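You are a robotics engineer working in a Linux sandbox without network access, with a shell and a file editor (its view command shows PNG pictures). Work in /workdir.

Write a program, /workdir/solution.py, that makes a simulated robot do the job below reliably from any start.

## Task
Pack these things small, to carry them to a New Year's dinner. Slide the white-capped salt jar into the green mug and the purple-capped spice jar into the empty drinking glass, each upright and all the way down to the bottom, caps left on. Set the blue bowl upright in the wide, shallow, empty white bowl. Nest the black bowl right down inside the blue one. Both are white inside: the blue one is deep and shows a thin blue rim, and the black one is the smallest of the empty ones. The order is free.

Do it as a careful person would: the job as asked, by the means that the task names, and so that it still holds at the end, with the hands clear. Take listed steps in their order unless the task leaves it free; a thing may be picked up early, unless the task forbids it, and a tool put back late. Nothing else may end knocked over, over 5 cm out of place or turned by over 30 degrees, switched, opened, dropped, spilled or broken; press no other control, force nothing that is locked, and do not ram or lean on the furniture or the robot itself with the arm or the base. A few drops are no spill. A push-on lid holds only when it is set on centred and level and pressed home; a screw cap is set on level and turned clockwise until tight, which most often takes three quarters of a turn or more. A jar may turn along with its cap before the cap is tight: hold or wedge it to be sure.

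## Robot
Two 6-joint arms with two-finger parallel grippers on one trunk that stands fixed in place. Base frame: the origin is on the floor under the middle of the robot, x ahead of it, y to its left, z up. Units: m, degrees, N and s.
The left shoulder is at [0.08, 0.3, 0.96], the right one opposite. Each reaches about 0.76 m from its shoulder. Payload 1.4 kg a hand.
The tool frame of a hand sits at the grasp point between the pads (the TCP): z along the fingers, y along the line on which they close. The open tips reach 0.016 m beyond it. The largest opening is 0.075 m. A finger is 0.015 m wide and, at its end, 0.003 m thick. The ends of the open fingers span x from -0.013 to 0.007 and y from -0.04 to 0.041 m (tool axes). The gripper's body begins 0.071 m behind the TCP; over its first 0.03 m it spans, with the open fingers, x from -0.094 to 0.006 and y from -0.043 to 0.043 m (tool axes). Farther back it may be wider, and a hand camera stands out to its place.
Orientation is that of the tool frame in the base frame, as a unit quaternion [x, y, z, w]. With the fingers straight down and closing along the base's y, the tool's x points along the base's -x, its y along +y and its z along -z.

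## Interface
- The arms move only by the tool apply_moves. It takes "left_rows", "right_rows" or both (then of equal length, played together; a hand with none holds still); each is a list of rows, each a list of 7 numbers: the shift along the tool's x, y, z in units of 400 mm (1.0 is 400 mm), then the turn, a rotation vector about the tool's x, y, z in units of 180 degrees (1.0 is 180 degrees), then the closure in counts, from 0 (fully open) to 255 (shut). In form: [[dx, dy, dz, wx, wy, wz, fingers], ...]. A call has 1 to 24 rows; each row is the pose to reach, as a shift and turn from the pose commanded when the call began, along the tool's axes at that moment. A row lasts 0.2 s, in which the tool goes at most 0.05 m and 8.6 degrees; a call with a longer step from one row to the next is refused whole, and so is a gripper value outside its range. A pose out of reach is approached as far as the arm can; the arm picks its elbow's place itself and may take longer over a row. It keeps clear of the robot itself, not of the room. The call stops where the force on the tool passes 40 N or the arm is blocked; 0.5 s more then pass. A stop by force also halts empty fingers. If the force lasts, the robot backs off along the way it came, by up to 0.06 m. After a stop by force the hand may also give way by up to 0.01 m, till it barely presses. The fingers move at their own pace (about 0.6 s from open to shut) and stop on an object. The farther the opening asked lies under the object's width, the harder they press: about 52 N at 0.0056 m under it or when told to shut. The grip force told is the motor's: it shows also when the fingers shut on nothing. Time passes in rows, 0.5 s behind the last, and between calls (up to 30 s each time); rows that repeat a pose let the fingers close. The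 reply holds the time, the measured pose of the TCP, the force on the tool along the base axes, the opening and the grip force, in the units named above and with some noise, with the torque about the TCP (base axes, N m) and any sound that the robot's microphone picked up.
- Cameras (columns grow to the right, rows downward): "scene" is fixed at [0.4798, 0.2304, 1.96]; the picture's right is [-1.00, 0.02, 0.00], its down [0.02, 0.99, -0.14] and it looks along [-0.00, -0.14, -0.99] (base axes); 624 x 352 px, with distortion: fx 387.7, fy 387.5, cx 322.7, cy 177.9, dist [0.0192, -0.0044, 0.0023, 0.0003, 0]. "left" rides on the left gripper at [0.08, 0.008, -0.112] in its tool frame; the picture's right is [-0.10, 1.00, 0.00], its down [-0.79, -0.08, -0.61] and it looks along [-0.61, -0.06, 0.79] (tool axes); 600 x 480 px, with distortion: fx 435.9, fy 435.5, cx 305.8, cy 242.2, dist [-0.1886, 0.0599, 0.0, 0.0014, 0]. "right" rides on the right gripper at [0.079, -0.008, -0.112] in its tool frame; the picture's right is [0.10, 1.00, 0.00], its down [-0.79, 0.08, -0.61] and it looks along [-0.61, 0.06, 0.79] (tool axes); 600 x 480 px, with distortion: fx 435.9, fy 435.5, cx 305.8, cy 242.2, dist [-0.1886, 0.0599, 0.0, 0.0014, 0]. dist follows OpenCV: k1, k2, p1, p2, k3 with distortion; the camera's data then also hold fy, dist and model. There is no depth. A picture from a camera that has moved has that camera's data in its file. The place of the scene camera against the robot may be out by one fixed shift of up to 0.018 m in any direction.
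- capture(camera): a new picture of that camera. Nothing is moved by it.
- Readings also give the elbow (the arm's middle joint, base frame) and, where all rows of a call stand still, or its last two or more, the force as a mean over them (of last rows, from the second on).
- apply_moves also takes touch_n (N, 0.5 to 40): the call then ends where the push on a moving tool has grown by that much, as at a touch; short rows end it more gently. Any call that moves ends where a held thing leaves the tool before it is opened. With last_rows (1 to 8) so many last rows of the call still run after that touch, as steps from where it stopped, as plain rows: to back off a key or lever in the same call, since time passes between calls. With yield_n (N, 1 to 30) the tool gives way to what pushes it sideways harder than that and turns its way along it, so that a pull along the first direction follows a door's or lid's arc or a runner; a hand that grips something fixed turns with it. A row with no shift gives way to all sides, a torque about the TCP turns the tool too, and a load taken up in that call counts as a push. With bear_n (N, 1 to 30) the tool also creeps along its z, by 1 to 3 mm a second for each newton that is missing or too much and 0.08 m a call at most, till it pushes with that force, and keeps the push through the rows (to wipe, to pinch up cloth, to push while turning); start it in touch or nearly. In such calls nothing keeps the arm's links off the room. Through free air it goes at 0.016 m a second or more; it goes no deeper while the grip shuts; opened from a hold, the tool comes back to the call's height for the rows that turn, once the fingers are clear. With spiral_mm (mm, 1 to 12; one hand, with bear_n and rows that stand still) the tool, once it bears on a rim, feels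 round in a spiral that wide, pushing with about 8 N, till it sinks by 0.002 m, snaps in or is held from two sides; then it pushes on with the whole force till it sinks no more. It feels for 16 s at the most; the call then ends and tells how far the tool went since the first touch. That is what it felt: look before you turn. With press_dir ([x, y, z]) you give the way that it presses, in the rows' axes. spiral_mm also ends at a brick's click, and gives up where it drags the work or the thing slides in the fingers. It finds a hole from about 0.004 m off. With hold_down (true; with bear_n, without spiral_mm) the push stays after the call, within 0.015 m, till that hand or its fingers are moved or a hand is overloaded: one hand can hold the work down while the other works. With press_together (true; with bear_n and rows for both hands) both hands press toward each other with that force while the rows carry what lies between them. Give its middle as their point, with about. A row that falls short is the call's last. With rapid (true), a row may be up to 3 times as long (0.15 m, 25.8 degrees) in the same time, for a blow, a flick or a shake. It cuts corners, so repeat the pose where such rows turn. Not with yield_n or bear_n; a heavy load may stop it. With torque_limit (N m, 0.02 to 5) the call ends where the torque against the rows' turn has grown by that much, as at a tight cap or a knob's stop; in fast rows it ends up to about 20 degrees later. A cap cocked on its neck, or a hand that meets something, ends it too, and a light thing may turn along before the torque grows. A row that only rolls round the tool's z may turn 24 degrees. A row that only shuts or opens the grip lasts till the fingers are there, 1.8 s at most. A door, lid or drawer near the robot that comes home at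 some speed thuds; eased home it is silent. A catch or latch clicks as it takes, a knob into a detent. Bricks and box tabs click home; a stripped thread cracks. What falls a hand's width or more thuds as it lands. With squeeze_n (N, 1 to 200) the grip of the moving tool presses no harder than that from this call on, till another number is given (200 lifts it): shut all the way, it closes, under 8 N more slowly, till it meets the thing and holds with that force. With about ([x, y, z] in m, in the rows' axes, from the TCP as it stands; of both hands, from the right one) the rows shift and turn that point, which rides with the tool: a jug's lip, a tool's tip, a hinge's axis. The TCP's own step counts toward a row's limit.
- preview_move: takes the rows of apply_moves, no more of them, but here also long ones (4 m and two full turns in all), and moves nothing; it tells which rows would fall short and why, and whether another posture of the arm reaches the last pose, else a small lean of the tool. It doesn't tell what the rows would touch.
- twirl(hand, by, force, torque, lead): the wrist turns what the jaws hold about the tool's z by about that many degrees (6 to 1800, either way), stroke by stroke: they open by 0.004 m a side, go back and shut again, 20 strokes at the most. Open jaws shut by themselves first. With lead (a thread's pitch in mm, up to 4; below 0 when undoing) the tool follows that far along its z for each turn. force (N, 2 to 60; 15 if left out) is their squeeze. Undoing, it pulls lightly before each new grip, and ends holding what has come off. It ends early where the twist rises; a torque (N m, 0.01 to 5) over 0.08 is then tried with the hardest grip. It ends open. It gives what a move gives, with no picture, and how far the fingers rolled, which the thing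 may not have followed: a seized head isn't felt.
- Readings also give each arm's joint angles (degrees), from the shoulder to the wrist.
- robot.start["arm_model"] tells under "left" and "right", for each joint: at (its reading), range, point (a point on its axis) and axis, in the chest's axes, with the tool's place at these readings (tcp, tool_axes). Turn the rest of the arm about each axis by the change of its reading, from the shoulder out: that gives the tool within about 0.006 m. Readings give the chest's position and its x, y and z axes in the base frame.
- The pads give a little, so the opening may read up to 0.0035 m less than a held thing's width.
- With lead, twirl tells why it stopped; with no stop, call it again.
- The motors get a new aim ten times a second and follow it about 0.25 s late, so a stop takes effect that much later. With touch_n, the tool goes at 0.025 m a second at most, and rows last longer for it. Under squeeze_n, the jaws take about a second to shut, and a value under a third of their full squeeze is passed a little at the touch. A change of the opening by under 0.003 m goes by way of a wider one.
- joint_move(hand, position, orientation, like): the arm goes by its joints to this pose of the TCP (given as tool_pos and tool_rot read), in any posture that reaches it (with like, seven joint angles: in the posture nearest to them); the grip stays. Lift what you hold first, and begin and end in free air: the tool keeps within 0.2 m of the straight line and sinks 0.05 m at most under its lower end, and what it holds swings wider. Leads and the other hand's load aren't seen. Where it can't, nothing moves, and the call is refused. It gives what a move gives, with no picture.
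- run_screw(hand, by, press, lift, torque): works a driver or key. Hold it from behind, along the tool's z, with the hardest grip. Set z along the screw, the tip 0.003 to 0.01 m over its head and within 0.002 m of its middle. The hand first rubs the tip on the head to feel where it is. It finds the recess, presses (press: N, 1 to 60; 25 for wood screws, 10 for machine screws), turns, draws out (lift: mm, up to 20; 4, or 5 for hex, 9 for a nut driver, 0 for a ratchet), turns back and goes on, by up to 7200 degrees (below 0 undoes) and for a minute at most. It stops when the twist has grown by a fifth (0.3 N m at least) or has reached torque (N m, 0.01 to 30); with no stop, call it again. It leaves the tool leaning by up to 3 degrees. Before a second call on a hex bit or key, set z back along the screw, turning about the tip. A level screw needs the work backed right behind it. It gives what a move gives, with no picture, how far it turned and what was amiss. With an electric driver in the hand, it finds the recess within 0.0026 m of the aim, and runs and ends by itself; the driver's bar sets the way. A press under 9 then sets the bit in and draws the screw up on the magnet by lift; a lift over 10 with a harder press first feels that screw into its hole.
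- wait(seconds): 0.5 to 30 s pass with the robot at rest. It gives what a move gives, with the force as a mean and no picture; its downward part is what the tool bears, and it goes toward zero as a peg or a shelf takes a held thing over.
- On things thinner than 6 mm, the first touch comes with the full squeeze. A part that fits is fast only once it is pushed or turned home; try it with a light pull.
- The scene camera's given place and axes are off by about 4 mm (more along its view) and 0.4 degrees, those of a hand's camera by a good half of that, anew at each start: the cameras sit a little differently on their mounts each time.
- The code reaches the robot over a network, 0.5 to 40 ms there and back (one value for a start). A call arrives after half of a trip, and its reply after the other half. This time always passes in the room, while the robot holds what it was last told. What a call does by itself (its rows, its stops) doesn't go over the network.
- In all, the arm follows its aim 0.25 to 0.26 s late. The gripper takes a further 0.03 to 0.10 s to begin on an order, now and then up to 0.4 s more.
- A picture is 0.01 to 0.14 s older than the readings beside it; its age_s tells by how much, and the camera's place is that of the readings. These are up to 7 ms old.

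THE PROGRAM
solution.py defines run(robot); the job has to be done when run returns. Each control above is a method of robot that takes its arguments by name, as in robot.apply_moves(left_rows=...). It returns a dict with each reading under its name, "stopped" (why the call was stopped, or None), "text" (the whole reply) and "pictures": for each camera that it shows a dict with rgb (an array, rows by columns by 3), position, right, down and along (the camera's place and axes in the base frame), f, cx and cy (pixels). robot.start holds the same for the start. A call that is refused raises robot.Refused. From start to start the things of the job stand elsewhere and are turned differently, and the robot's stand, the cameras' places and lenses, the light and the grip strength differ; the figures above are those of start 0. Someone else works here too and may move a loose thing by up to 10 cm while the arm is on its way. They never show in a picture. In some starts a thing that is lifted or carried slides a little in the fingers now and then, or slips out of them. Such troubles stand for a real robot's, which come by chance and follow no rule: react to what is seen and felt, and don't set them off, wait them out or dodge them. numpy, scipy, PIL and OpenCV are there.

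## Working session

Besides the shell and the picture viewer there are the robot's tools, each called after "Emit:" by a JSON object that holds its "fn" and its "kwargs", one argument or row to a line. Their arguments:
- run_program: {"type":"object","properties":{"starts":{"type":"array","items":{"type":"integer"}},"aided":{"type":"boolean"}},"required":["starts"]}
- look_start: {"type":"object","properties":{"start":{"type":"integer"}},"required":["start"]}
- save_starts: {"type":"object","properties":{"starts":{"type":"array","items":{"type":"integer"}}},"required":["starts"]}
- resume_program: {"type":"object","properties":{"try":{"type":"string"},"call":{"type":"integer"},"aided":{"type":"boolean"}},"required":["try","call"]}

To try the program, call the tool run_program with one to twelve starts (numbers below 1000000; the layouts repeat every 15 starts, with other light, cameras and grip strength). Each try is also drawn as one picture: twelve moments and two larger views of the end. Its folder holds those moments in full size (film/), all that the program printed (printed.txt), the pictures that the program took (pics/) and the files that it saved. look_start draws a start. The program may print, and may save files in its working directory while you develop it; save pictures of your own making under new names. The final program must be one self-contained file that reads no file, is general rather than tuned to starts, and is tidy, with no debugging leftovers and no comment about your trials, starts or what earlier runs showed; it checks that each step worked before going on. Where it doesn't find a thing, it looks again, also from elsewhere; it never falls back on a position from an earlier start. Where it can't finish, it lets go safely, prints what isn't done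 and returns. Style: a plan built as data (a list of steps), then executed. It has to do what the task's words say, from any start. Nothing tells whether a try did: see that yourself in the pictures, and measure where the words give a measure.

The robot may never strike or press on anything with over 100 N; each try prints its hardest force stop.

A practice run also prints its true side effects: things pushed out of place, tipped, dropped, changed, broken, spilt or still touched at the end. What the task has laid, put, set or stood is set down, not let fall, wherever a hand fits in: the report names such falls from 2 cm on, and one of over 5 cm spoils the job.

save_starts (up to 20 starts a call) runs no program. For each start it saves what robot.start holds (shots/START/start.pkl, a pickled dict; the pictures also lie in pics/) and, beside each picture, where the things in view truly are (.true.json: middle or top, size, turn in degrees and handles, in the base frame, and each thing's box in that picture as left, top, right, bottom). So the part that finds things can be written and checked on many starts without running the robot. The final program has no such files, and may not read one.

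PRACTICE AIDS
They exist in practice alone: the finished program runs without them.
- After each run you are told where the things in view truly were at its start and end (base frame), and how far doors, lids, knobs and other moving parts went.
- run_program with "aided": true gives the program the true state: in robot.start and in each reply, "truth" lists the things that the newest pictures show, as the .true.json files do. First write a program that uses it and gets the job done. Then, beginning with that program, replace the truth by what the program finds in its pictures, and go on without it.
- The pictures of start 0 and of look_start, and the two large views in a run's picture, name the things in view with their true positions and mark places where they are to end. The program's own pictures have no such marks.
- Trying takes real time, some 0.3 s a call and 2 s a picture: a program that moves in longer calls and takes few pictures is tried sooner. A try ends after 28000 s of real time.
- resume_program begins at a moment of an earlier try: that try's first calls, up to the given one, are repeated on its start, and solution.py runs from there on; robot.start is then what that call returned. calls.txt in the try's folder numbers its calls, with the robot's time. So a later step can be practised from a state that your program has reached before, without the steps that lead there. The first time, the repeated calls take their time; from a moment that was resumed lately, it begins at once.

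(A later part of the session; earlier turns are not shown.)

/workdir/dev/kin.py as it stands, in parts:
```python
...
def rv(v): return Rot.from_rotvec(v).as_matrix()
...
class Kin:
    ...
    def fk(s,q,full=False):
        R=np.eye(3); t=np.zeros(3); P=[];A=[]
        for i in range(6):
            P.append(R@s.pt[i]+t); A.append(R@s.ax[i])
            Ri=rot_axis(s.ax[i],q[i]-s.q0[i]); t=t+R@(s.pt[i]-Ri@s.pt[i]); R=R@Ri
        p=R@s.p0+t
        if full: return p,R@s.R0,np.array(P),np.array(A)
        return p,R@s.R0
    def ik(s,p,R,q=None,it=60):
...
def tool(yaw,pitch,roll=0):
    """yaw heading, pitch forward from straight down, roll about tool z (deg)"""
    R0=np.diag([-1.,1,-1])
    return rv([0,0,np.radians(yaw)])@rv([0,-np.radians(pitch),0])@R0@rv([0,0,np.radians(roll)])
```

View /workdir/view/a.png

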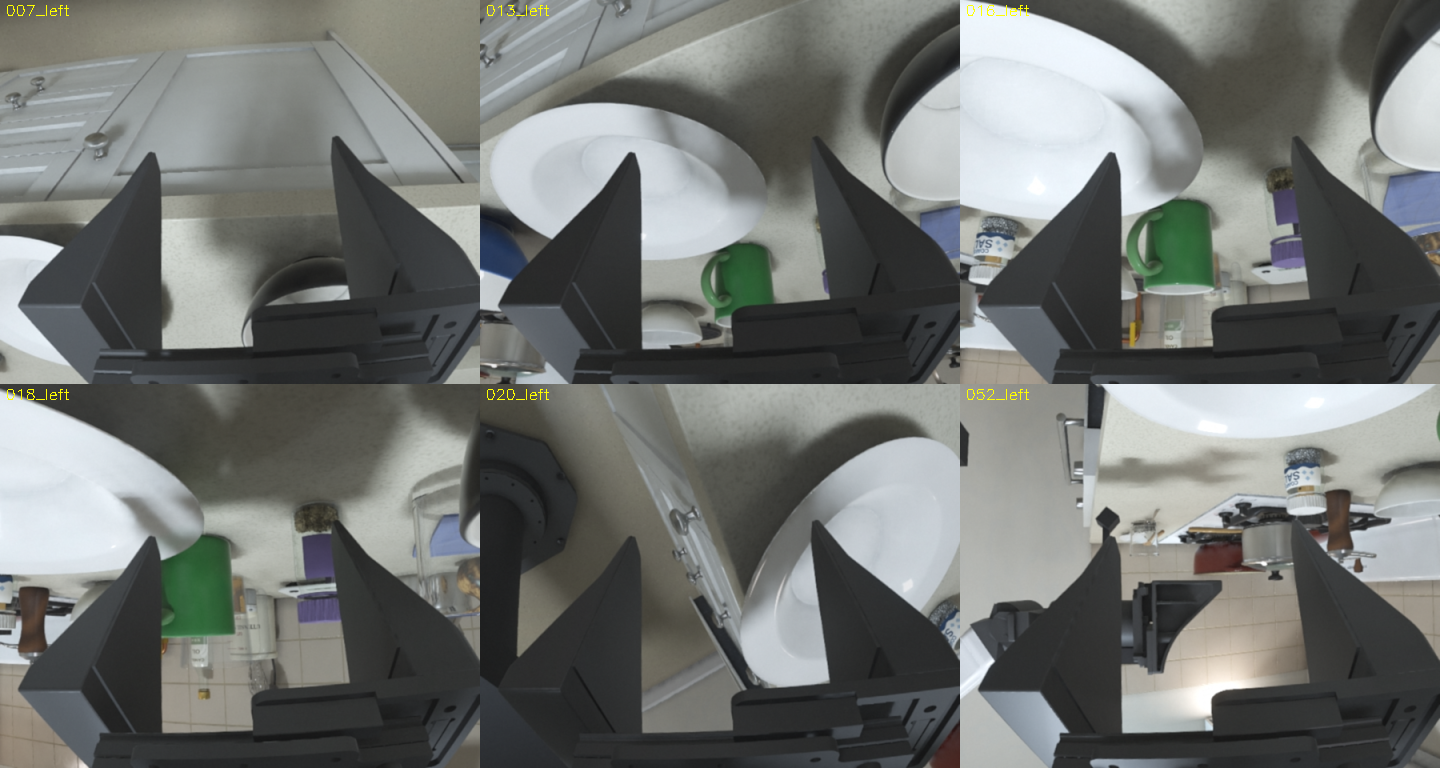

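```bash
cd /workdir/dev && cat > mv0.py <<'EOF'
import pickle,time
CAMT=np.array([0.08,0,-0.112])
class Arm:
    def __init__(s,robot,side):
        s.r=robot; s.side=side; s.k=Kin(robot.start,side); s.upd(robot.start); s.grip=0
        s.cp,s.cR=s.p.copy(),s.R.copy(); s.sg=1 if side=='left' else -1
    def upd(s,d):
        s.d=d; s.p=np.array(d[s.side+'_tool_pos']); s.R=Rot.from_quat(d[s.side+'_tool_rot']).as_matrix()
        s.q=np.radians(np.array(d[s.side+'_joint angles'])[J]); s.F=np.array(d[s.side+'_contact_force']); s.w=d[s.side+'_grip_width']
    def ok(s,p,R,q=None):
        q,e=s.k.ik(np.array(p,float),R,q)
        m=np.radians(2.5)
        return q if e<3e-4 and (q>s.k.rng[:,0]+m).all() and (q<s.k.rng[:,1]-m).all() and q[2]>np.radians(20) else None
    def play(s,poses,hold=0,quiet=False,**kw):
        poses=list(poses)+[poses[-1]]*hold
        while poses:
            part,poses=poses[:20],poses[20:]
            rows=[[*(s.cR.T@(p-s.cp)/0.4),*(Rot.from_matrix(s.cR.T@R).as_rotvec()/np.pi),s.grip] for p,R in part]
            d=s.r.apply_moves(**{s.side+'_rows':rows},**kw); s.upd(d)
            s.cp,s.cR=part[-1]
            if not quiet or d['stopped']: print(s.side[0],'t',d['clock'],'cmd',s.cp.round(3),'err',((s.p-s.cp)*1e3).round(1),'deg',np.degrees(Rot.from_matrix(s.R@s.cR.T).as_rotvec()).round(1),'F',s.F,'w',s.w,'q',np.degrees(s.q).round(0),d['stopped'] or '')
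            if d['stopped']:
                s.cp,s.cR=s.p.copy(),s.R.copy(); return d
        return d
    def line(s,p,R=None,step=0.03,ang=6,**kw):
        if R is None: R=s.cR
        p=np.array(p,float); w=Rot.from_matrix(s.cR.T@R).as_rotvec()
        n=int(max(1,np.ceil(np.linalg.norm(p-s.cp)/step),np.ceil(np.degrees(np.linalg.norm(w))/ang)))
        poses=[(s.cp+(p-s.cp)*i/n,s.cR@rv(w*i/n)) for i in range(1,n+1)]
        q=s.q
        for pp,RR in poses:
            q,e=s.k.ik(pp,RR,q); assert e<1e-3,('infeasible',pp,np.degrees(q))
        return s.play(poses,**kw)
    def jpath(s,q0,q1,step=0.04,ang=7.5):
        ps=[s.k.fk(q0+(q1-q0)*t) for t in np.linspace(0,1,21)]
        L=max(np.linalg.norm(a[0]-b[0]) for a,b in zip(ps,ps[1:]))*20
        A=max(np.degrees(Rot.from_matrix(a[1].T@b[1]).magnitude()) for a,b in zip(ps,ps[1:]))*20
        n=int(max(1,np.ceil(L/step),np.ceil(A/ang)))
        return [s.k.fk(q0+(q1-q0)*i/n) for i in range(1,n+1)]
    def joint(s,p,R,**kw):
        q0,_=s.k.ik(s.cp,s.cR,s.q); q1=s.ok(p,R); assert q1 is not None,('no ik',p)
        return s.play(s.jpath(q0,q1),**kw)
    def rise(s):
        y=s.cp[1]; h=np.degrees(np.arctan2(y-0.3*s.sg,s.cp[0]-0.06))
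        s.line(s.cp+[-0.03,0,0.02]); s.line(s.cp+[0,0,0.115]); s.line([0.31,y,1.16],tool(h,28))
LOG=[]
def snap(robot,cam,tag=''):
    d=robot.capture(camera=cam); d['tag']=tag; LOG.append(d); return d
def dump(robot):
    pickle.dump({'start':robot.start,'log':LOG},open('log.pkl','wb'))
EOF
cat > e2.py <<'EOF'
def run(robot):
    rng=np.random.default_rng(1)
    T={t['name']:t for t in robot.start['truth']}
    L,Rr=Arm(robot,'left'),Arm(robot,'right')
    for a in (L,Rr):
        a.rise(); a.joint([0.25,0.45*a.sg,1.2],tool(38*a.sg,35))
    snap(robot,'scene')
    rims=[np.r_[T[n]['centre'][:2],T[n]['foot_top_z'][1]] for n in('noodle bowl','pasta bowl','cereal bowl','mug')]
    for a in (L,Rr):
        n=0
        while n<22:
            p=np.array([rng.uniform(0.25,0.6),a.sg*rng.uniform(-0.1,0.45),rng.uniform(1.1,1.28)])
            h=np.degrees(np.arctan2(p[1]-0.3*a.sg,p[0]-0.06))
            R=tool(h+rng.uniform(-35,35),rng.uniform(10,55),rng.uniform(-100,100) if n%2 else rng.uniform(-20,20))
            c=p+R@CAMT
            if c[2]<1.1: continue
            al=R@[-0.61,0,0.79]; dn=R@[-0.79,0,-0.61]; ri=R[:,1]
            vis=0
            for r in rims:
                v=r-c; z=v@al
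                if z>0.15 and abs(v@ri/z)<0.55 and -0.45<v@dn/z<0.05: vis+=1
            if vis<2: continue
            q1=a.ok(p,R)
            if q1 is None: continue
            path=a.jpath(a.q,q1)
            if min(min(pp[2],(pp+RR@CAMT)[2]) for pp,RR in path)<1.085: continue
            a.joint(p,R,hold=1); snap(robot,a.side,'cal'); n+=1
        a.joint([0.33,0.3*a.sg,1.25],tool(0,40))
        a.joint([0.25,0.45*a.sg,1.2],tool(38*a.sg,35))
    dump(robot)
EOF
cat kin.py mv0.py e2.py > ../solution.py
```

```text
(no output)
```

Emit:
{"fn": "run_program", "kwargs": {
  "starts": [0,2],
  "aided": true
}}

```text
start 0: the program crashed; ended at 2 s after 2 calls; force stops 0; side effects: none; picture: runs/003_start0/film.png
truly, at the start (base frame, m): coarse salt jar middle [0.665, -0.14, 0.954], turned -90.0 degrees; mug middle [0.7, 0.095, 0.961], turned -161.0 degrees; garlic powder jar middle [0.665, 0.231, 0.957], turned -162.0 degrees; tumbler middle [0.645, 0.337, 0.96], turned -78.0 degrees; noodle bowl middle [0.505, -0.168, 0.956], turned -72.0 degrees; pasta bowl middle [0.489, 0.086, 0.936], turned -180.0 degrees; cereal bowl middle [0.487, 0.357, 0.948], turned -95.0 degrees; top drawer middle [0.628, -0.199, 0.784], slid to 0.0 (shut 0.0, open 0.475); garlic powder cap middle [0.665, 0.231, 0.995], turned -162.0 degrees; pan cupboard door middle [0.429, 0.291, 0.513], turned to 0.0 degrees (shut 0.0, open 108.0); coarse salt cap middle [0.665, -0.14, 0.989], turned -90.0 degrees; second drawer middle [0.628, -0.199, 0.639], slid to 0.0 (shut 0.0, open 0.475); black pepper jar middle [0.725, -0.215, 0.957], turned -70.0 degrees; rear left burner knob middle [0.719, -0.443, 0.925], turned to 0.0 degrees (shut 0.0, open 150.0); black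 pepper cap middle [0.725, -0.215, 0.995], turned -70.0 degrees
truly, at the end (base frame, m): coarse salt jar middle [0.665, -0.14, 0.954], turned -90.0 degrees; mug middle [0.7, 0.095, 0.961], turned -161.0 degrees; garlic powder jar middle [0.665, 0.231, 0.957], turned -162.0 degrees; tumbler middle [0.645, 0.337, 0.96], turned -78.0 degrees; noodle bowl middle [0.505, -0.168, 0.956], turned -72.0 degrees; pasta bowl middle [0.489, 0.086, 0.936], turned -180.0 degrees; cereal bowl middle [0.487, 0.357, 0.948], turned -95.0 degrees; top drawer middle [0.628, -0.199, 0.784], slid to 0.0 (shut 0.0, open 0.475); garlic powder cap middle [0.665, 0.231, 0.995], turned -162.0 degrees; coarse salt cap middle [0.665, -0.14, 0.989], turned -90.0 degrees; second drawer middle [0.628, -0.199, 0.639], slid to 0.0 (shut 0.0, open 0.475); black pepper jar middle [0.725, -0.215, 0.957], turned -70.0 degrees; rear left burner knob middle [0.719, -0.443, 0.925], turned to 0.0 degrees (shut 0.0, open 150.0); black pepper cap middle [0.725, -0.215, 0.995], turned -70.0 degrees
truly, parts that move: top drawer slides from 0 (shut) to 475 (open) mm: 0 at the start, 0 to 0 on the way, 0 at the end; pan cupboard door turns from 0 (shut) to 108 (open) degrees: 0 at the start, 0 to 0 on the way, 0 at the end; second drawer slides from 0 (shut) to 475 (open) mm: 0 at the start, 0 to 0 on the way, 0 at the end; rear left burner knob turns from 0 (shut) to 150 (open) degrees: 0 at the start, 0 to 0 on the way, 0 at the end
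l t 1.0 cmd [0.277 0.3   0.905] err [ 2.7  0.4 -0.2] deg [ 0.1 -0.2  0.1] F [ 3.7 -0.8  0.5] w 0.075 q [ -0.   0. 122.  58.  90.  -0.] 
l t 2.3 cmd [0.277 0.3   1.02 ] err [-1.6 -0.5 -2.1] deg [ 0.1  0.2 -0. ] F [-2.4  0.8 -2.8] w 0.075 q [-0. -2. 98. 84. 90. -0.] 
Traceback (most recent call last):
  File "solution.py", line 95, in run
    a.rise(); a.joint([0.25,0.45*a.sg,1.2],tool(38*a.sg,35))
    ~~~~~~^^
  File "solution.py", line 84, in rise
    s.line(s.cp+[-0.03,0,0.02]); s.line(s.cp+[0,0,0.115]); s.line([0.31,y,1.16],tool(h,28))
                                                           ~~~~~~^^^^^^^^^^^^^^^^^^^^^^^^^^
  File "solution.py", line 71, in line
    q,e=s.k.ik(pp,RR,q); assert e<1e-3,('infeasible',pp,np.degrees(q))
                                ^^^^^^
AssertionError: ('infeasible', array([0.29692, 0.3001 , 1.10396]), array([-0.15693032, -6.62968542, 80.80781185, 88.        , 89.77737124,
       -0.11414733]))

start 2: the program crashed; ended at 2 s after 2 calls; force stops 0; side effects: none; picture: runs/003_start2/film.png
truly, at the start (base frame, m): coarse salt jar middle [0.665, -0.29, 0.954], turned -90.0 degrees; mug middle [0.714, -0.156, 0.961], turned -159.0 degrees; garlic powder jar middle [0.704, 0.131, 0.957], turned -4.0 degrees; tumbler middle [0.635, 0.268, 0.96], turned -2.0 degrees; noodle bowl middle [0.52, -0.37, 0.956], turned 89.0 degrees; pasta bowl middle [0.497, -0.101, 0.936], turned -84.0 degrees; cereal bowl middle [0.469, 0.215, 0.948], turned 168.0 degrees; top drawer middle [0.628, -0.349, 0.784], slid to 0.0 (shut 0.0, open 0.475); coarse salt cap middle [0.665, -0.29, 0.989], turned -90.0 degrees; second drawer middle [0.628, -0.349, 0.639], slid to 0.0 (shut 0.0, open 0.475); pan cupboard door middle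 [0.429, 0.141, 0.513], turned to 0.0 degrees (shut 0.0, open 108.0); black pepper jar middle [0.725, -0.365, 0.957], turned -70.0 degrees; black pepper cap middle [0.725, -0.365, 0.995], turned -70.0 degrees; garlic powder cap middle [0.704, 0.131, 0.995], turned -4.0 degrees
truly, at the end (base frame, m): coarse salt jar middle [0.665, -0.29, 0.954], turned -90.0 degrees; mug middle [0.714, -0.156, 0.961], turned -159.0 degrees; garlic powder jar middle [0.704, 0.131, 0.957], turned -4.0 degrees; tumbler middle [0.635, 0.268, 0.96], turned -2.0 degrees; noodle bowl middle [0.52, -0.37, 0.956], turned 89.0 degrees; pasta bowl middle [0.497, -0.101, 0.936], turned -84.0 degrees; cereal bowl middle [0.469, 0.215, 0.948], turned 168.0 degrees; top drawer middle [0.628, -0.349, 0.784], slid to 0.0 (shut 0.0, open 0.475); coarse salt cap middle [0.665, -0.29, 0.989], turned -90.0 degrees; second drawer middle [0.628, -0.349, 0.639], slid to 0.0 (shut 0.0, open 0.475); black pepper jar middle [0.725, -0.365, 0.957], turned -70.0 degrees; black pepper cap middle [0.725, -0.365, 0.995], turned -70.0 degrees
truly, parts that move: top drawer slides from 0 (shut) to 475 (open) mm: 0 at the start, 0 to 0 on the way, 0 at the end; second drawer slides from 0 (shut) to 475 (open) mm: 0 at the start, 0 to 0 on the way, 0 at the end; pan cupboard door turns from 0 (shut) to 108 (open) degrees: 0 at the start, 0 to 0 on the way, 0 at the end
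l t 1.0 cmd [0.276 0.3   0.905] err [ 3.2 -0.1 -0.9] deg [-0.  -0.1  0. ] F [5.3 0.2 1.3] w 0.075 q [ -0.   0. 122.  57.  90.  -0.] 
l t 2.4 cmd [0.276 0.3   1.02 ] err [-0.8  0.6 -2.5] deg [-0.   0.6  0.2] F [-4.  -0.5 -4. ] w 0.075 q [-0. -2. 98. 84. 90. -0.] 
Traceback (most recent call last):
  File "solution.py", line 95, in run
    a.rise(); a.joint([0.25,0.45*a.sg,1.2],tool(38*a.sg,35))
    ~~~~~~^^
  File "solution.py", line 84, in rise
    s.line(s.cp+[-0.03,0,0.02]); s.line(s.cp+[0,0,0.115]); s.line([0.31,y,1.16],tool(h,28))
                                                           ~~~~~~^^^^^^^^^^^^^^^^^^^^^^^^^^
  File "solution.py", line 71, in line
    q,e=s.k.ik(pp,RR,q); assert e<1e-3,('infeasible',pp,np.degrees(q))
                                ^^^^^^
AssertionError: ('infeasible', array([0.2966 , 0.3004 , 1.10396]), array([-1.04558603e-01, -6.66132311e+00,  8.08482468e+01,  8.80000000e+01,
        8.99909445e+01, -8.97030737e-02]))
```

```bash
cd /workdir/dev && sed -i 's/s.line(\[0.31,y,1.16\],tool(h,28))/s.joint([0.33,y,1.16],tool(h,32))/' mv0.py && cat > fake.py <<'EOF'
"""Kinematics-only stand-in for the robot, to catch crashes before a real try."""
import pickle,json,sys,runpy,numpy as np
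from kin import *
class Fake:
    class Refused(Exception): pass
    def __init__(s,n):
        s.start=pickle.load(open(f'/workdir/shots/{n}/start.pkl','rb'))
        s.start['truth']=json.load(open(f'/workdir/shots/{n}/pics/000_scene.true.json'))['things']
        s.d=dict(s.start); s.K={a:Kin(s.start,a) for a in('left','right')}
    def apply_moves(s,left_rows=None,right_rows=None,**kw):
        d=dict(s.d)
        for a,rows in(('left',left_rows),('right',right_rows)):
            if not rows: continue
            p0=np.array(d[a+'_tool_pos']);R0=Rot.from_quat(d[a+'_tool_rot']).as_matrix(); q=np.radians(np.array(d[a+'_joint angles'])[J])
            assert len(rows)<=24; last=np.zeros(6)
            for r in rows:
                r=np.array(r); assert np.linalg.norm(r[:3]-last[:3])*0.4<=0.05
                assert np.degrees(Rot.from_matrix(rv(last[3:6]*np.pi).T@rv(r[3:6]*np.pi)).magnitude())<=8.6; last=r
                p=p0+R0@r[:3]*0.4; R=R0@rv(r[3:6]*np.pi); q,e=s.K[a].ik(p,R,q)
                if e>1e-3: print('SHORT',a,p,e)
            d[a+'_tool_pos']=list(p); d[a+'_tool_rot']=list(Rot.from_matrix(R).as_quat()); qq=np.zeros(7); qq[J]=np.degrees(q); d[a+'_joint angles']=list(qq)
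            d[a+'_grip_width']=0.075*(1-r[6]/255)
        s.d=d; return dict(d)
    def capture(s,camera): return dict(s.d)
    def wait(s,seconds): return dict(s.d)
if __name__=='__main__':
    import os; os.chdir('/tmp'); runpy.run_path('/workdir/solution.py')['run'](Fake(int(sys.argv[1])))
EOF
cat kin.py mv0.py e2.py > ../solution.py; python3 fake.py 0 | tail -3;  python3 fake.py 2 | grep -c SHORT
```

```text
l t 0.0 cmd [0.277 0.3   0.905] err [0. 0. 0.] deg [0. 0. 0.] F [ 0.5  0.7 -0.8] w 0.075 q [ -0.   0. 122.  58.  90.  -0.] 
l t 0.0 cmd [0.277 0.3   1.02 ] err [0. 0. 0.] deg [0. 0. 0.] F [ 0.5  0.7 -0.8] w 0.075 q [-0. -2. 98. 84. 90. -0.] 
l t 0.0 cmd [0.33 0.3  1.16] err [0. 0. 0.] deg [0. 0. 0.] F [ 0.5  0.7 -0.8] w 0.075 q [-0. -7. 70. 85. 90.  0.] 
0Traceback (most recent call last):
  File "/workdir/dev/fake.py", line 27, in <module>
    import os; os.chdir('/tmp'); runpy.run_path('/workdir/solution.py')['run'](Fake(int(sys.argv[1])))
                                 ~~~~~~~~~~~~~~~~~~~~~~~~~~~~~~~~~~~~~~~~~~~~~^^^^^^^^^^^^^^^^^^^^^^^^
  File "/workdir/solution.py", line 95, in run
    a.rise(); a.joint([0.25,0.45*a.sg,1.2],tool(38*a.sg,35))
              ~~~~~~~^^^^^^^^^^^^^^^^^^^^^^^^^^^^^^^^^^^^^^^
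  File "/workdir/solution.py", line 80, in joint
    q0,_=s.k.ik(s.cp,s.cR,s.q); q1=s.ok(p,R); assert q1 is not None,('no ik',p)
                                                     ^^^^^^^^^^^^^^
AssertionError: ('no ik', [0.25, 0.45, 1.2])
Traceback (most recent call last):
  File "/workdir/dev/fake.py", line 27, in <module>
    import os; os.chdir('/tmp'); runpy.run_path('/workdir/solution.py')['run'](Fake(int(sys.argv[1])))
                                 ~~~~~~~~~~~~~~~~~~~~~~~~~~~~~~~~~~~~~~~~~~~~~^^^^^^^^^^^^^^^^^^^^^^^^
  File "/workdir/solution.py", line 95, in run
    a.rise(); a.joint([0.25,0.45*a.sg,1.2],tool(38*a.sg,35))
              ~~~~~~~^^^^^^^^^^^^^^^^^^^^^^^^^^^^^^^^^^^^^^^
  File "/workdir/solution.py", line 80, in joint
    q0,_=s.k.ik(s.cp,s.cR,s.q); q1=s.ok(p,R); assert q1 is not None,('no ik',p)
                                                     ^^^^^^^^^^^^^^
AssertionError: ('no ik', [0.25, 0.45, 1.2])
```

```bash
cd /workdir/dev && python3 -c "
import pickle
from kin import *
k=Kin(pickle.load(open('../shots/0/start.pkl','rb')),'left')
for roll in (0,90):
  print('roll',roll,'rows z, cols x(TCP, straight ahead): pitch range')
  xs=np.arange(0.25,0.81,0.05); print('     ',' '.join(f'{x:7.2f}' for x in xs))
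  for z in (1.3,1.2,1.15,1.1,1.05,1.0):
    o=[]
    for x in xs:
        g=[]
        for th in range(0,106,5):
            q,e=k.ik(np.array([x,0.3,z]),tool(0,th,roll),it=30); m=np.radians(2.5)
            if e<3e-4 and (q>k.rng[:,0]+m).all() and (q<k.rng[:,1]-m).all() and q[2]>np.radians(20): g.append(th)
        o.append(f'{g[0]:3d}-{g[-1]:3d}' if g else '   -   ')
    print(f'{z:5.2f}',' '.join(o))
"
```

```text
roll 0 rows z, cols x(TCP, straight ahead): pitch range
         0.25    0.30    0.35    0.40    0.45    0.50    0.55    0.60    0.65    0.70    0.75    0.80
 1.30  65-105  65-105  60-105  65-105  65-105  70-105  75-105  80-105  90-105 100-105    -       -   
 1.20  45-105  45-105  40-105  40-105  45-105  50-105  55-105  65-105  70-105  80-105  90-105    -   
 1.15  35-100  35-105  30-105  35-105  35-105  40-105  45-105  55-105  65-105  75-105  85-105 100-105
 1.10  25- 90  20-105  20-105  25-105  25-105  30-105  40-105  45-105  55-105  65-105  75-105  90-105
 1.05  10- 80  10- 95  10- 95  15-105  15-105  20-105  30-105  40-105  50-105  60-105  70-105  85-105
 1.00   0- 70   0- 85   0- 85   5- 95  10- 95  15-100  20-100  30-105  40-105  55-105  65-105  80-105
roll 90 rows z, cols x(TCP, straight ahead): pitch range
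         0.25    0.30    0.35    0.40    0.45    0.50    0.55    0.60    0.65    0.70    0.75    0.80
 1.30  65-105  60-105  55-105  55-105  55-105  60-105  65-105  75-105  80-105  90-105    -       -   
 1.20  50-105  40-105  40-105  35-105  40-105  40-105  45-105  55-105  60-105  70-105  85-105    -   
 1.15  35-100  30-105  30-105  30-105  30-105  30-105  35-105  45-105  55-105  65-105  75-105  95-105
 1.10  25- 85  20-100  20-100  20-105  20-105  25-105  30-105  35-105  45-105  55-105  65-105  85-105
 1.05  15- 80  10- 85  10- 90  10-100  10-100  15-100  20-100  30-105  40-105  50-105  60-105  75-105
 1.00   0- 70   0- 75   0- 75   0- 85   5- 90  10- 95  15- 95  20-100  35-105  45-105  55-105  70-105
```

```bash
cd /workdir/dev && sed -i 's/\[0.25,0.45\*a.sg,1.2\],tool(38\*a.sg,35)/[0.22,0.46*a.sg,1.16],tool(45*a.sg,45)/; s/a.joint(\[0.33,0.3\*a.sg,1.25\],tool(0,40))/a.joint([0.33,0.3*a.sg,1.22],tool(0,55))/; s/rng.uniform(1.1,1.28)/rng.uniform(1.09,1.2)/' e2.py; cat kin.py mv0.py e2.py > ../solution.py; time python3 fake.py 0 | tail -3;  python3 fake.py 2 | grep -c SHORT
```

```text
r t 0.0 cmd [ 0.279 -0.154  1.162] err [ 0. -0.  0.] deg [-0. -0.  0.] F [-0.2 -1.2 -0.9] w 0.075 q [ 16. -15.  82.  78.  70.  31.] 
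r t 0.0 cmd [ 0.33 -0.3   1.22] err [ 0. -0.  0.] deg [-0. -0.  0.] F [-0.2 -1.2 -0.9] w 0.075 q [ -0. -20.  76.  69.  90.  -0.] 
r t 0.0 cmd [ 0.22 -0.46  1.16] err [ 0. -0. -0.] deg [-0. -0.  0.] F [-0.2 -1.2 -0.9] w 0.075 q [-45. -27.  90.  73.  90.  -0.] 
0
real	0m2.459s
user	0m2.398s
sys	0m0.087s
```

Emit:
{"fn": "run_program", "kwargs": {
  "starts": [0,2],
  "aided": true
}}

```text
start 0: the program ran to its end; ended at 128 s after 101 calls; force stops 0; side effects: none; picture: runs/004_start0/film.png
truly, at the start (base frame, m): coarse salt jar middle [0.665, -0.14, 0.954], turned -90.0 degrees; mug middle [0.7, 0.095, 0.961], turned -161.0 degrees; garlic powder jar middle [0.665, 0.231, 0.957], turned -162.0 degrees; tumbler middle [0.645, 0.337, 0.96], turned -78.0 degrees; noodle bowl middle [0.505, -0.168, 0.956], turned -72.0 degrees; pasta bowl middle [0.489, 0.086, 0.936], turned -180.0 degrees; cereal bowl middle [0.487, 0.357, 0.948], turned -95.0 degrees; top drawer middle [0.628, -0.199, 0.784], slid to 0.0 (shut 0.0, open 0.475); garlic powder cap middle [0.665, 0.231, 0.995], turned -162.0 degrees; pan cupboard door middle [0.429, 0.291, 0.513], turned to 0.0 degrees (shut 0.0, open 108.0); coarse salt cap middle [0.665, -0.14, 0.989], turned -90.0 degrees; second drawer middle [0.628, -0.199, 0.639], slid to 0.0 (shut 0.0, open 0.475); black pepper jar middle [0.725, -0.215, 0.957], turned -70.0 degrees; rear left burner knob middle [0.719, -0.443, 0.925], turned to 0.0 degrees (shut 0.0, open 150.0); black pepper cap middle [0.725, -0.215, 0.995], turned -70.0 degrees
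truly, at the end (base frame, m): coarse salt jar middle [0.665, -0.14, 0.954], turned -90.0 degrees; mug middle [0.7, 0.095, 0.961], turned -161.0 degrees; garlic powder jar middle [0.665, 0.231, 0.957], turned -162.0 degrees; tumbler middle [0.645, 0.337, 0.96], turned -78.0 degrees; noodle bowl middle [0.505, -0.168, 0.956], turned -72.0 degrees; pasta bowl middle [0.489, 0.086, 0.936], turned -180.0 degrees; cereal bowl middle [0.487, 0.357, 0.948], turned -95.0 degrees; oven mode dial middle [0.367, -0.58, 0.812], turned to 0.0 degrees (shut 0.0, open 270.0); teaspoon middle [0.545, -0.591, 0.921], turned -90.0 degrees
truly, parts that move: top drawer slides from 0 (shut) to 475 (open) mm: 0 at the start, 0 to 0 on the way, 0 at the end; pan cupboard door turns from 0 (shut) to 108 (open) degrees: 0 at the start, 0 to 0 on the way, 0 at the end; second drawer slides from 0 (shut) to 475 (open) mm: 0 at the start, 0 to 0 on the way, 0 at the end; rear left burner knob turns from 0 (shut) to 150 (open) degrees: 0 at the start, 0 to 0 on the way, 0 at the end; oven mode dial turns from 0 (shut) to 270 (open) degrees: 0 at the start, 0 to 0 on the way, 0 at the end; pepper mill crank turns from 0 (shut) to 360 (open) degrees: 0 at the start, 0 to 0 on the way, 0 at the end
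  31.  82.  81. -68.] 
r t 91.7 cmd [ 0.385 -0.106  1.185] err [ 1.4 -1.9 -1.7] deg [-0.5  0.4 -0.1] F [5.4 0.2 6.3] w 0.075 q [ 28.  -1.  69.  63.  76. -30.] 
r t 93.5 cmd [ 0.373 -0.156  1.119] err [ 0.4 -0.5 -1. ] deg [-0.2  0.5 -0.1] F [1.3 0.6 1.4] w 0.075 q [ 38. -13.  98.  50. 107. -45.] 
r t 95.5 cmd [ 0.338 -0.301  1.115] err [ 2.2 -0.5 -2.6] deg [-0.4  0.1  0.1] F [1.5 0.7 0.5] w 0.075 q [ -6. -19.  96.  66.  71. -38.] 
r t 97.8 cmd [ 0.337 -0.073  1.111] err [-2.2 -1.1 -1.2] deg [-0.2  0.6  0.1] F [-1.3 -2.3 -1.7] w 0.075 q [ 52.  -1.  83.  63. 110. -30.] 
r t 100.6 cmd [ 0.316 -0.049  1.14 ] err [-0.4 -0.5  1.2] deg [-0.1 -0.5  0.2] F [-2.9 -3.3 -4.8] w 0.075 q [ 46.   8.  60.  81. 102.  36.] 
r t 102.2 cmd [ 0.394 -0.007  1.1  ] err [-0.7  0.3  3.7] deg [ 0.2 -0.2 -0.4] F [0.5 1.6 2.5] w 0.075 q [38. 10. 75. 50. 85. 11.] 
r t 105.0 cmd [ 0.291 -0.282  1.122] err [3.4 0.8 1.8] deg [-0.3 -0.3 -0.1] F [1.8 1.9 1.6] w 0.075 q [ -2. -20.  90.  77.  75. -21.] 
r t 106.9 cmd [ 0.364 -0.112  1.094] err [-3.  -2.  -1.5] deg [-0.1  0.6 -0.2] F [-2.3 -3.  -3. ] w 0.075 q [ 38.  -5.  90.  56.  97. -26.] 
r t 109.3 cmd [ 0.322 -0.1    1.122] err [ 1.1 -0.2 -0.6] deg [-0.1  0.2  0.3] F [1.7 1.5 3.5] w 0.075 q [ 47. -12.  93.  57. 117.  30.] 
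r t 111.9 cmd [ 0.37  -0.083  1.123] err [-1.1  0.1  0.9] deg [ 0.3 -0.4 -0.3] F [-2.2 -1.2 -2.7] w 0.075 q [ 38.   9.  64.  74.  89. -26.] 
r t 113.9 cmd [0.526 0.015 1.109] err [-3.3 -0.8  1.8] deg [ 0.1 -0.2 -0.2] F [-2.  -0.3  0.1] w 0.075 q [ 31.  39.  33.  58.  74. -27.] 
r t 116.0 cmd [ 0.326 -0.123  1.144] err [ 2.8  2.  -0.5] deg [-0.2 -0.3  0.5] F [3.9 2.1 3.7] w 0.075 q [ 22.  -5.  78.  70.  62. -24.] 
r t 117.8 cmd [ 0.318 -0.177  1.104] err [-0.2  1.7 -0.4] deg [-0.3  0.6  0.4] F [1.2 1.4 2.5] w 0.075 q [ 20. -13.  91.  68.  82.   5.] 
r t 120.2 cmd [ 0.315 -0.262  1.186] err [ 2.8  0.5 -2.3] deg [ 0.   0.3 -0.2] F [-0.2  3.5 -3.6] w 0.075 q [ 10. -22.  84.  74.  79. -59.] 
r t 122.4 cmd [ 0.353 -0.159  1.155] err [-0.6 -1.5 -0.9] deg [ 0.1 -0.1  0.3] F [-2.6 -3.1 -4.8] w 0.075 q [27. -0. 68. 77. 92. -1.] 
r t 124.4 cmd [ 0.279 -0.154  1.162] err [2.1 0.5 1.6] deg [-0.5 -0.2  0.1] F [1.5 2.  2.5] w 0.075 q [ 16. -14.  81.  78.  70.  31.] 
r t 126.3 cmd [ 0.33 -0.3   1.22] err [-0.1  3.4 -2.1] deg [0.3 0.7 0.3] F [-1.3  1.3 -4.1] w 0.075 q [  1. -20.  76.  69.  90.   0.] 
r t 128.3 cmd [ 0.22 -0.46  1.16] err [ 1.9 -1.9  2.2] deg [-0.5 -0.2 -0.2] F [ 1.5 -0.2  3.1] w 0.075 q [-45. -27.  89.  72.  90.   0.]

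start 2: the program ran to its end; ended at 125 s after 101 calls; force stops 0; side effects: none; picture: runs/004_start2/film.png
truly, at the start (base frame, m): coarse salt jar middle [0.665, -0.29, 0.954], turned -90.0 degrees; mug middle [0.714, -0.156, 0.961], turned -159.0 degrees; garlic powder jar middle [0.704, 0.131, 0.957], turned -4.0 degrees; tumbler middle [0.635, 0.268, 0.96], turned -2.0 degrees; noodle bowl middle [0.52, -0.37, 0.956], turned 89.0 degrees; pasta bowl middle [0.497, -0.101, 0.936], turned -84.0 degrees; cereal bowl middle [0.469, 0.215, 0.948], turned 168.0 degrees; top drawer middle [0.628, -0.349, 0.784], slid to 0.0 (shut 0.0, open 0.475); coarse salt cap middle [0.665, -0.29, 0.989], turned -90.0 degrees; second drawer middle [0.628, -0.349, 0.639], slid to 0.0 (shut 0.0, open 0.475); pan cupboard door middle [0.429, 0.141, 0.513], turned to 0.0 degrees (shut 0.0, open 108.0); black pepper jar middle [0.725, -0.365, 0.957], turned -70.0 degrees; black pepper cap middle [0.725, -0.365, 0.995], turned -70.0 degrees; garlic powder cap middle [0.704, 0.131, 0.995], turned -4.0 degrees
truly, at the end (base frame, m): coarse salt jar middle [0.665, -0.29, 0.954], turned -90.0 degrees; mug middle [0.714, -0.156, 0.961], turned -159.0 degrees; garlic powder jar middle [0.704, 0.131, 0.957], turned -4.0 degrees; tumbler middle [0.635, 0.268, 0.96], turned -2.0 degrees; noodle bowl middle [0.52, -0.37, 0.956], turned 89.0 degrees; pasta bowl middle [0.497, -0.101, 0.936], turned -84.0 degrees; cereal bowl middle [0.469, 0.215, 0.948], turned 168.0 degrees
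truly, parts that move: top drawer slides from 0 (shut) to 475 (open) mm: 0 at the start, 0 to 0 on the way, 0 at the end; second drawer slides from 0 (shut) to 475 (open) mm: 0 at the start, 0 to 0 on the way, 0 at the end; pan cupboard door turns from 0 (shut) to 108 (open) degrees: 0 at the start, 0 to 0 on the way, 0 at the end
2.] 
r t 83.3 cmd [ 0.279 -0.222  1.095] err [-1.2 -0.2  1. ] deg [-0.   0.1 -0.1] F [ 0.7 -1.6  1.3] w 0.075 q [ 16. -25. 101.  70.  88.  16.] 
r t 86.9 cmd [ 0.338 -0.301  1.115] err [-0.9  0.6 -0.3] deg [-0.1  0.4 -0.2] F [1.8 0.9 2.3] w 0.075 q [ -0. -28. 105.  64.  75. -92.] 
r t 89.7 cmd [ 0.337 -0.073  1.111] err [-2.1 -2.5 -1.9] deg [-0.3  0.1  0.1] F [ 0.2 -2.4 -1. ] w 0.075 q [ 46.  -1.  81.  63. 106.   9.] 
r t 92.1 cmd [ 0.291 -0.282  1.122] err [1.6 0.5 0.6] deg [-0.2 -0.4 -0.2] F [ 1.7 -0.1  2.8] w 0.075 q [ -4. -20.  91.  77.  74. -16.] 
r t 94.1 cmd [ 0.364 -0.112  1.094] err [-2.2 -2.6 -1.4] deg [0.  0.2 0.5] F [-2.6 -2.6 -3. ] w 0.075 q [34. -4. 89. 57. 94. -2.] 
r t 96.7 cmd [ 0.314 -0.374  1.19 ] err [ 1.   0.9 -1.1] deg [ 0.1  0.4 -0.4] F [ 1.5  1.  -1.6] w 0.075 q [-14. -23.  85.  71.  80. -57.] 
r t 99.3 cmd [ 0.339 -0.09   1.12 ] err [ 0.4 -0.5  1.4] deg [ 0.1 -0.4  0.3] F [-2.8 -2.7 -4.7] w 0.075 q [ 35.  11.  60.  83.  83. -11.] 
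r t 102.8 cmd [ 0.274 -0.214  1.129] err [-0.7  2.   0.1] deg [-0.1  0.1  0.7] F [0.8 1.1 2.4] w 0.075 q [ 22. -23.  92.  81. 103.  64.] 
r t 105.6 cmd [ 0.353 -0.159  1.155] err [-1.4 -2.7 -0.2] deg [-0.3  0.  -0.6] F [-2.4 -2.3 -4.5] w 0.075 q [27. -0. 67. 78. 93. -1.] 
r t 108.2 cmd [ 0.357 -0.036  1.157] err [-1.7 -2.6  3.5] deg [ 0.2 -0.2  0.5] F [ 0.6 -2.   2.4] w 0.075 q [ 42.   2.  71.  66. 105.  72.] 
r t 111.0 cmd [ 0.375 -0.192  1.179] err [ 0.7  0.8 -0.9] deg [-0.1 -0.2 -0.3] F [-2.5  0.4 -4.6] w 0.075 q [ 12.   3.  58.  81.  71. -15.] 
r t 113.8 cmd [ 0.283 -0.2    1.156] err [-0.7 -0.1  0.5] deg [-0.1  0.1  0.3] F [ 1.5 -0.7  2.8] w 0.075 q [ 33. -30.  96.  69. 115.  58.] 
r t 116.0 cmd [ 0.261 -0.208  1.136] err [ 0.7  0.1 -0.8] deg [ 0.2 -0.5 -0.8] F [-0.1 -2.2 -1.8] w 0.075 q [ 37. -19.  87.  83. 112.  18.] 
r t 117.8 cmd [ 0.256 -0.131  1.103] err [-0.5 -0.5  0.7] deg [-0.7  0.1  0.3] F [0.9 1.8 3.3] w 0.075 q [ 29. -25. 103.  63.  80.  30.] 
r t 120.0 cmd [ 0.29  -0.383  1.123] err [-1.2  0.3  0.1] deg [ 0.1  0.4 -0.2] F [0.4 1.3 0.9] w 0.075 q [-30. -34. 106.  59.  69. -24.] 
r t 121.6 cmd [ 0.312 -0.248  1.102] err [-1.7  1.  -1.2] deg [-0.1 -0.1  0.3] F [-1.4 -0.8 -3.2] w 0.075 q [  7. -23. 100.  65.  82.  -0.] 
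r t 123.0 cmd [ 0.33 -0.3   1.22] err [-1.7  3.  -1.1] deg [ 0.2 -0.1  0.5] F [-1.6  3.5 -6.3] w 0.075 q [  1. -21.  77.  68.  90.   0.] 
r t 124.9 cmd [ 0.22 -0.46  1.16] err [ 1.4 -0.6  1.6] deg [-0.6 -0.5  0.1] F [ 1.9  2.2 -1.2] w 0.075 q [-45. -28.  90.  72.  90.   0.]
```

```bash
cd /workdir/dev && cat > vis0.py <<'EOF'
import numpy as np,cv2,pickle
from kin import *
class Cam:
    def __init__(s,pic):
        s.rgb=pic['rgb']; s.p=np.array(pic['position'],float)
        u,_,v=np.linalg.svd(np.array([pic['right'],pic['down'],pic['along']],float).T); s.R=u@v
        s.f=np.array([pic['f'],pic.get('fy',pic['f'])]); s.c=np.array([pic['cx'],pic['cy']]); s.d=np.array(pic.get('dist',np.zeros(5)),float)
    def proj(s,X,p=None,R=None):
        p=s.p if p is None else p; R=s.R if R is None else R
        v=(X-p)@R; z=np.maximum(v[...,2],1e-3); x=v[...,0]/z; y=v[...,1]/z
        r2=np.minimum(x*x+y*y,2.0); k1,k2,p1,p2,k3=s.d; g=1+r2*(k1+r2*(k2+r2*k3))
        return np.stack([x*g+2*p1*x*y+p2*(r2+2*x*x),y*g+p1*(r2+2*y*y)+2*p2*x*y],-1)*s.f+s.c
def circle(c,r,n=90):
    a=np.arange(n)*2*np.pi/n
    return np.asarray(c)+r*np.stack([np.cos(a),np.sin(a),0*a],1)
def truth_rims(T):
    T={t['name']:t for t in T}; o={}
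    for n,k,r in(('noodle bowl','blue',0.095),('pasta bowl','white',0.115),('cereal bowl','black',0.075),('tumbler','glass',0.04),('coarse salt cap','salt',0.0265),('garlic powder cap','spice',0.0195),('mug','mug',0.04)):
        if n not in T: continue
        c=np.r_[T[n]['centre'][:2],T[n]['foot_top_z'][1]]
        if k=='mug':
            a=np.radians(T[n]['yaw']); c[:2]-=0.018*np.array([np.cos(a),np.sin(a)])
        o[k]=(c,r)
    return o
def dots(im,uv,col,sc=1):
    for u in uv:
        x,y=int(round((u[0]+.5)*sc-.5)),int(round((u[1]+.5)*sc-.5))
        if 0<=x<im.shape[1] and 0<=y<im.shape[0]: im[y,x]=col
def grid(ims,cols):
    ims=list(ims)
    while len(ims)%cols: ims.append(np.zeros_like(ims[0]))
    return np.vstack([np.hstack(ims[i:i+cols]) for i in range(0,len(ims),cols)])
EOF
python3 -c "
from vis0 import *
L=pickle.load(open('../runs/004_start0/log.pkl','rb')); rims=truth_rims(L['start']['truth'])
ims=[]
for i in (1,2,5,24,25,30):
    d=L['log'][i]; n=list(d['pictures'])[0]; c=Cam(d['pictures'][n]); im=c.rgb[:,:,::-1].copy()
    for k,(cc,r) in rims.items(): dots(im,c.proj(circle(cc,r,400)),(0,0,255))
    ims.append(im[::-1,::-1])
cv2.imwrite('../view/a.png',grid(ims,3))
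"
```

```text
(no output)
```

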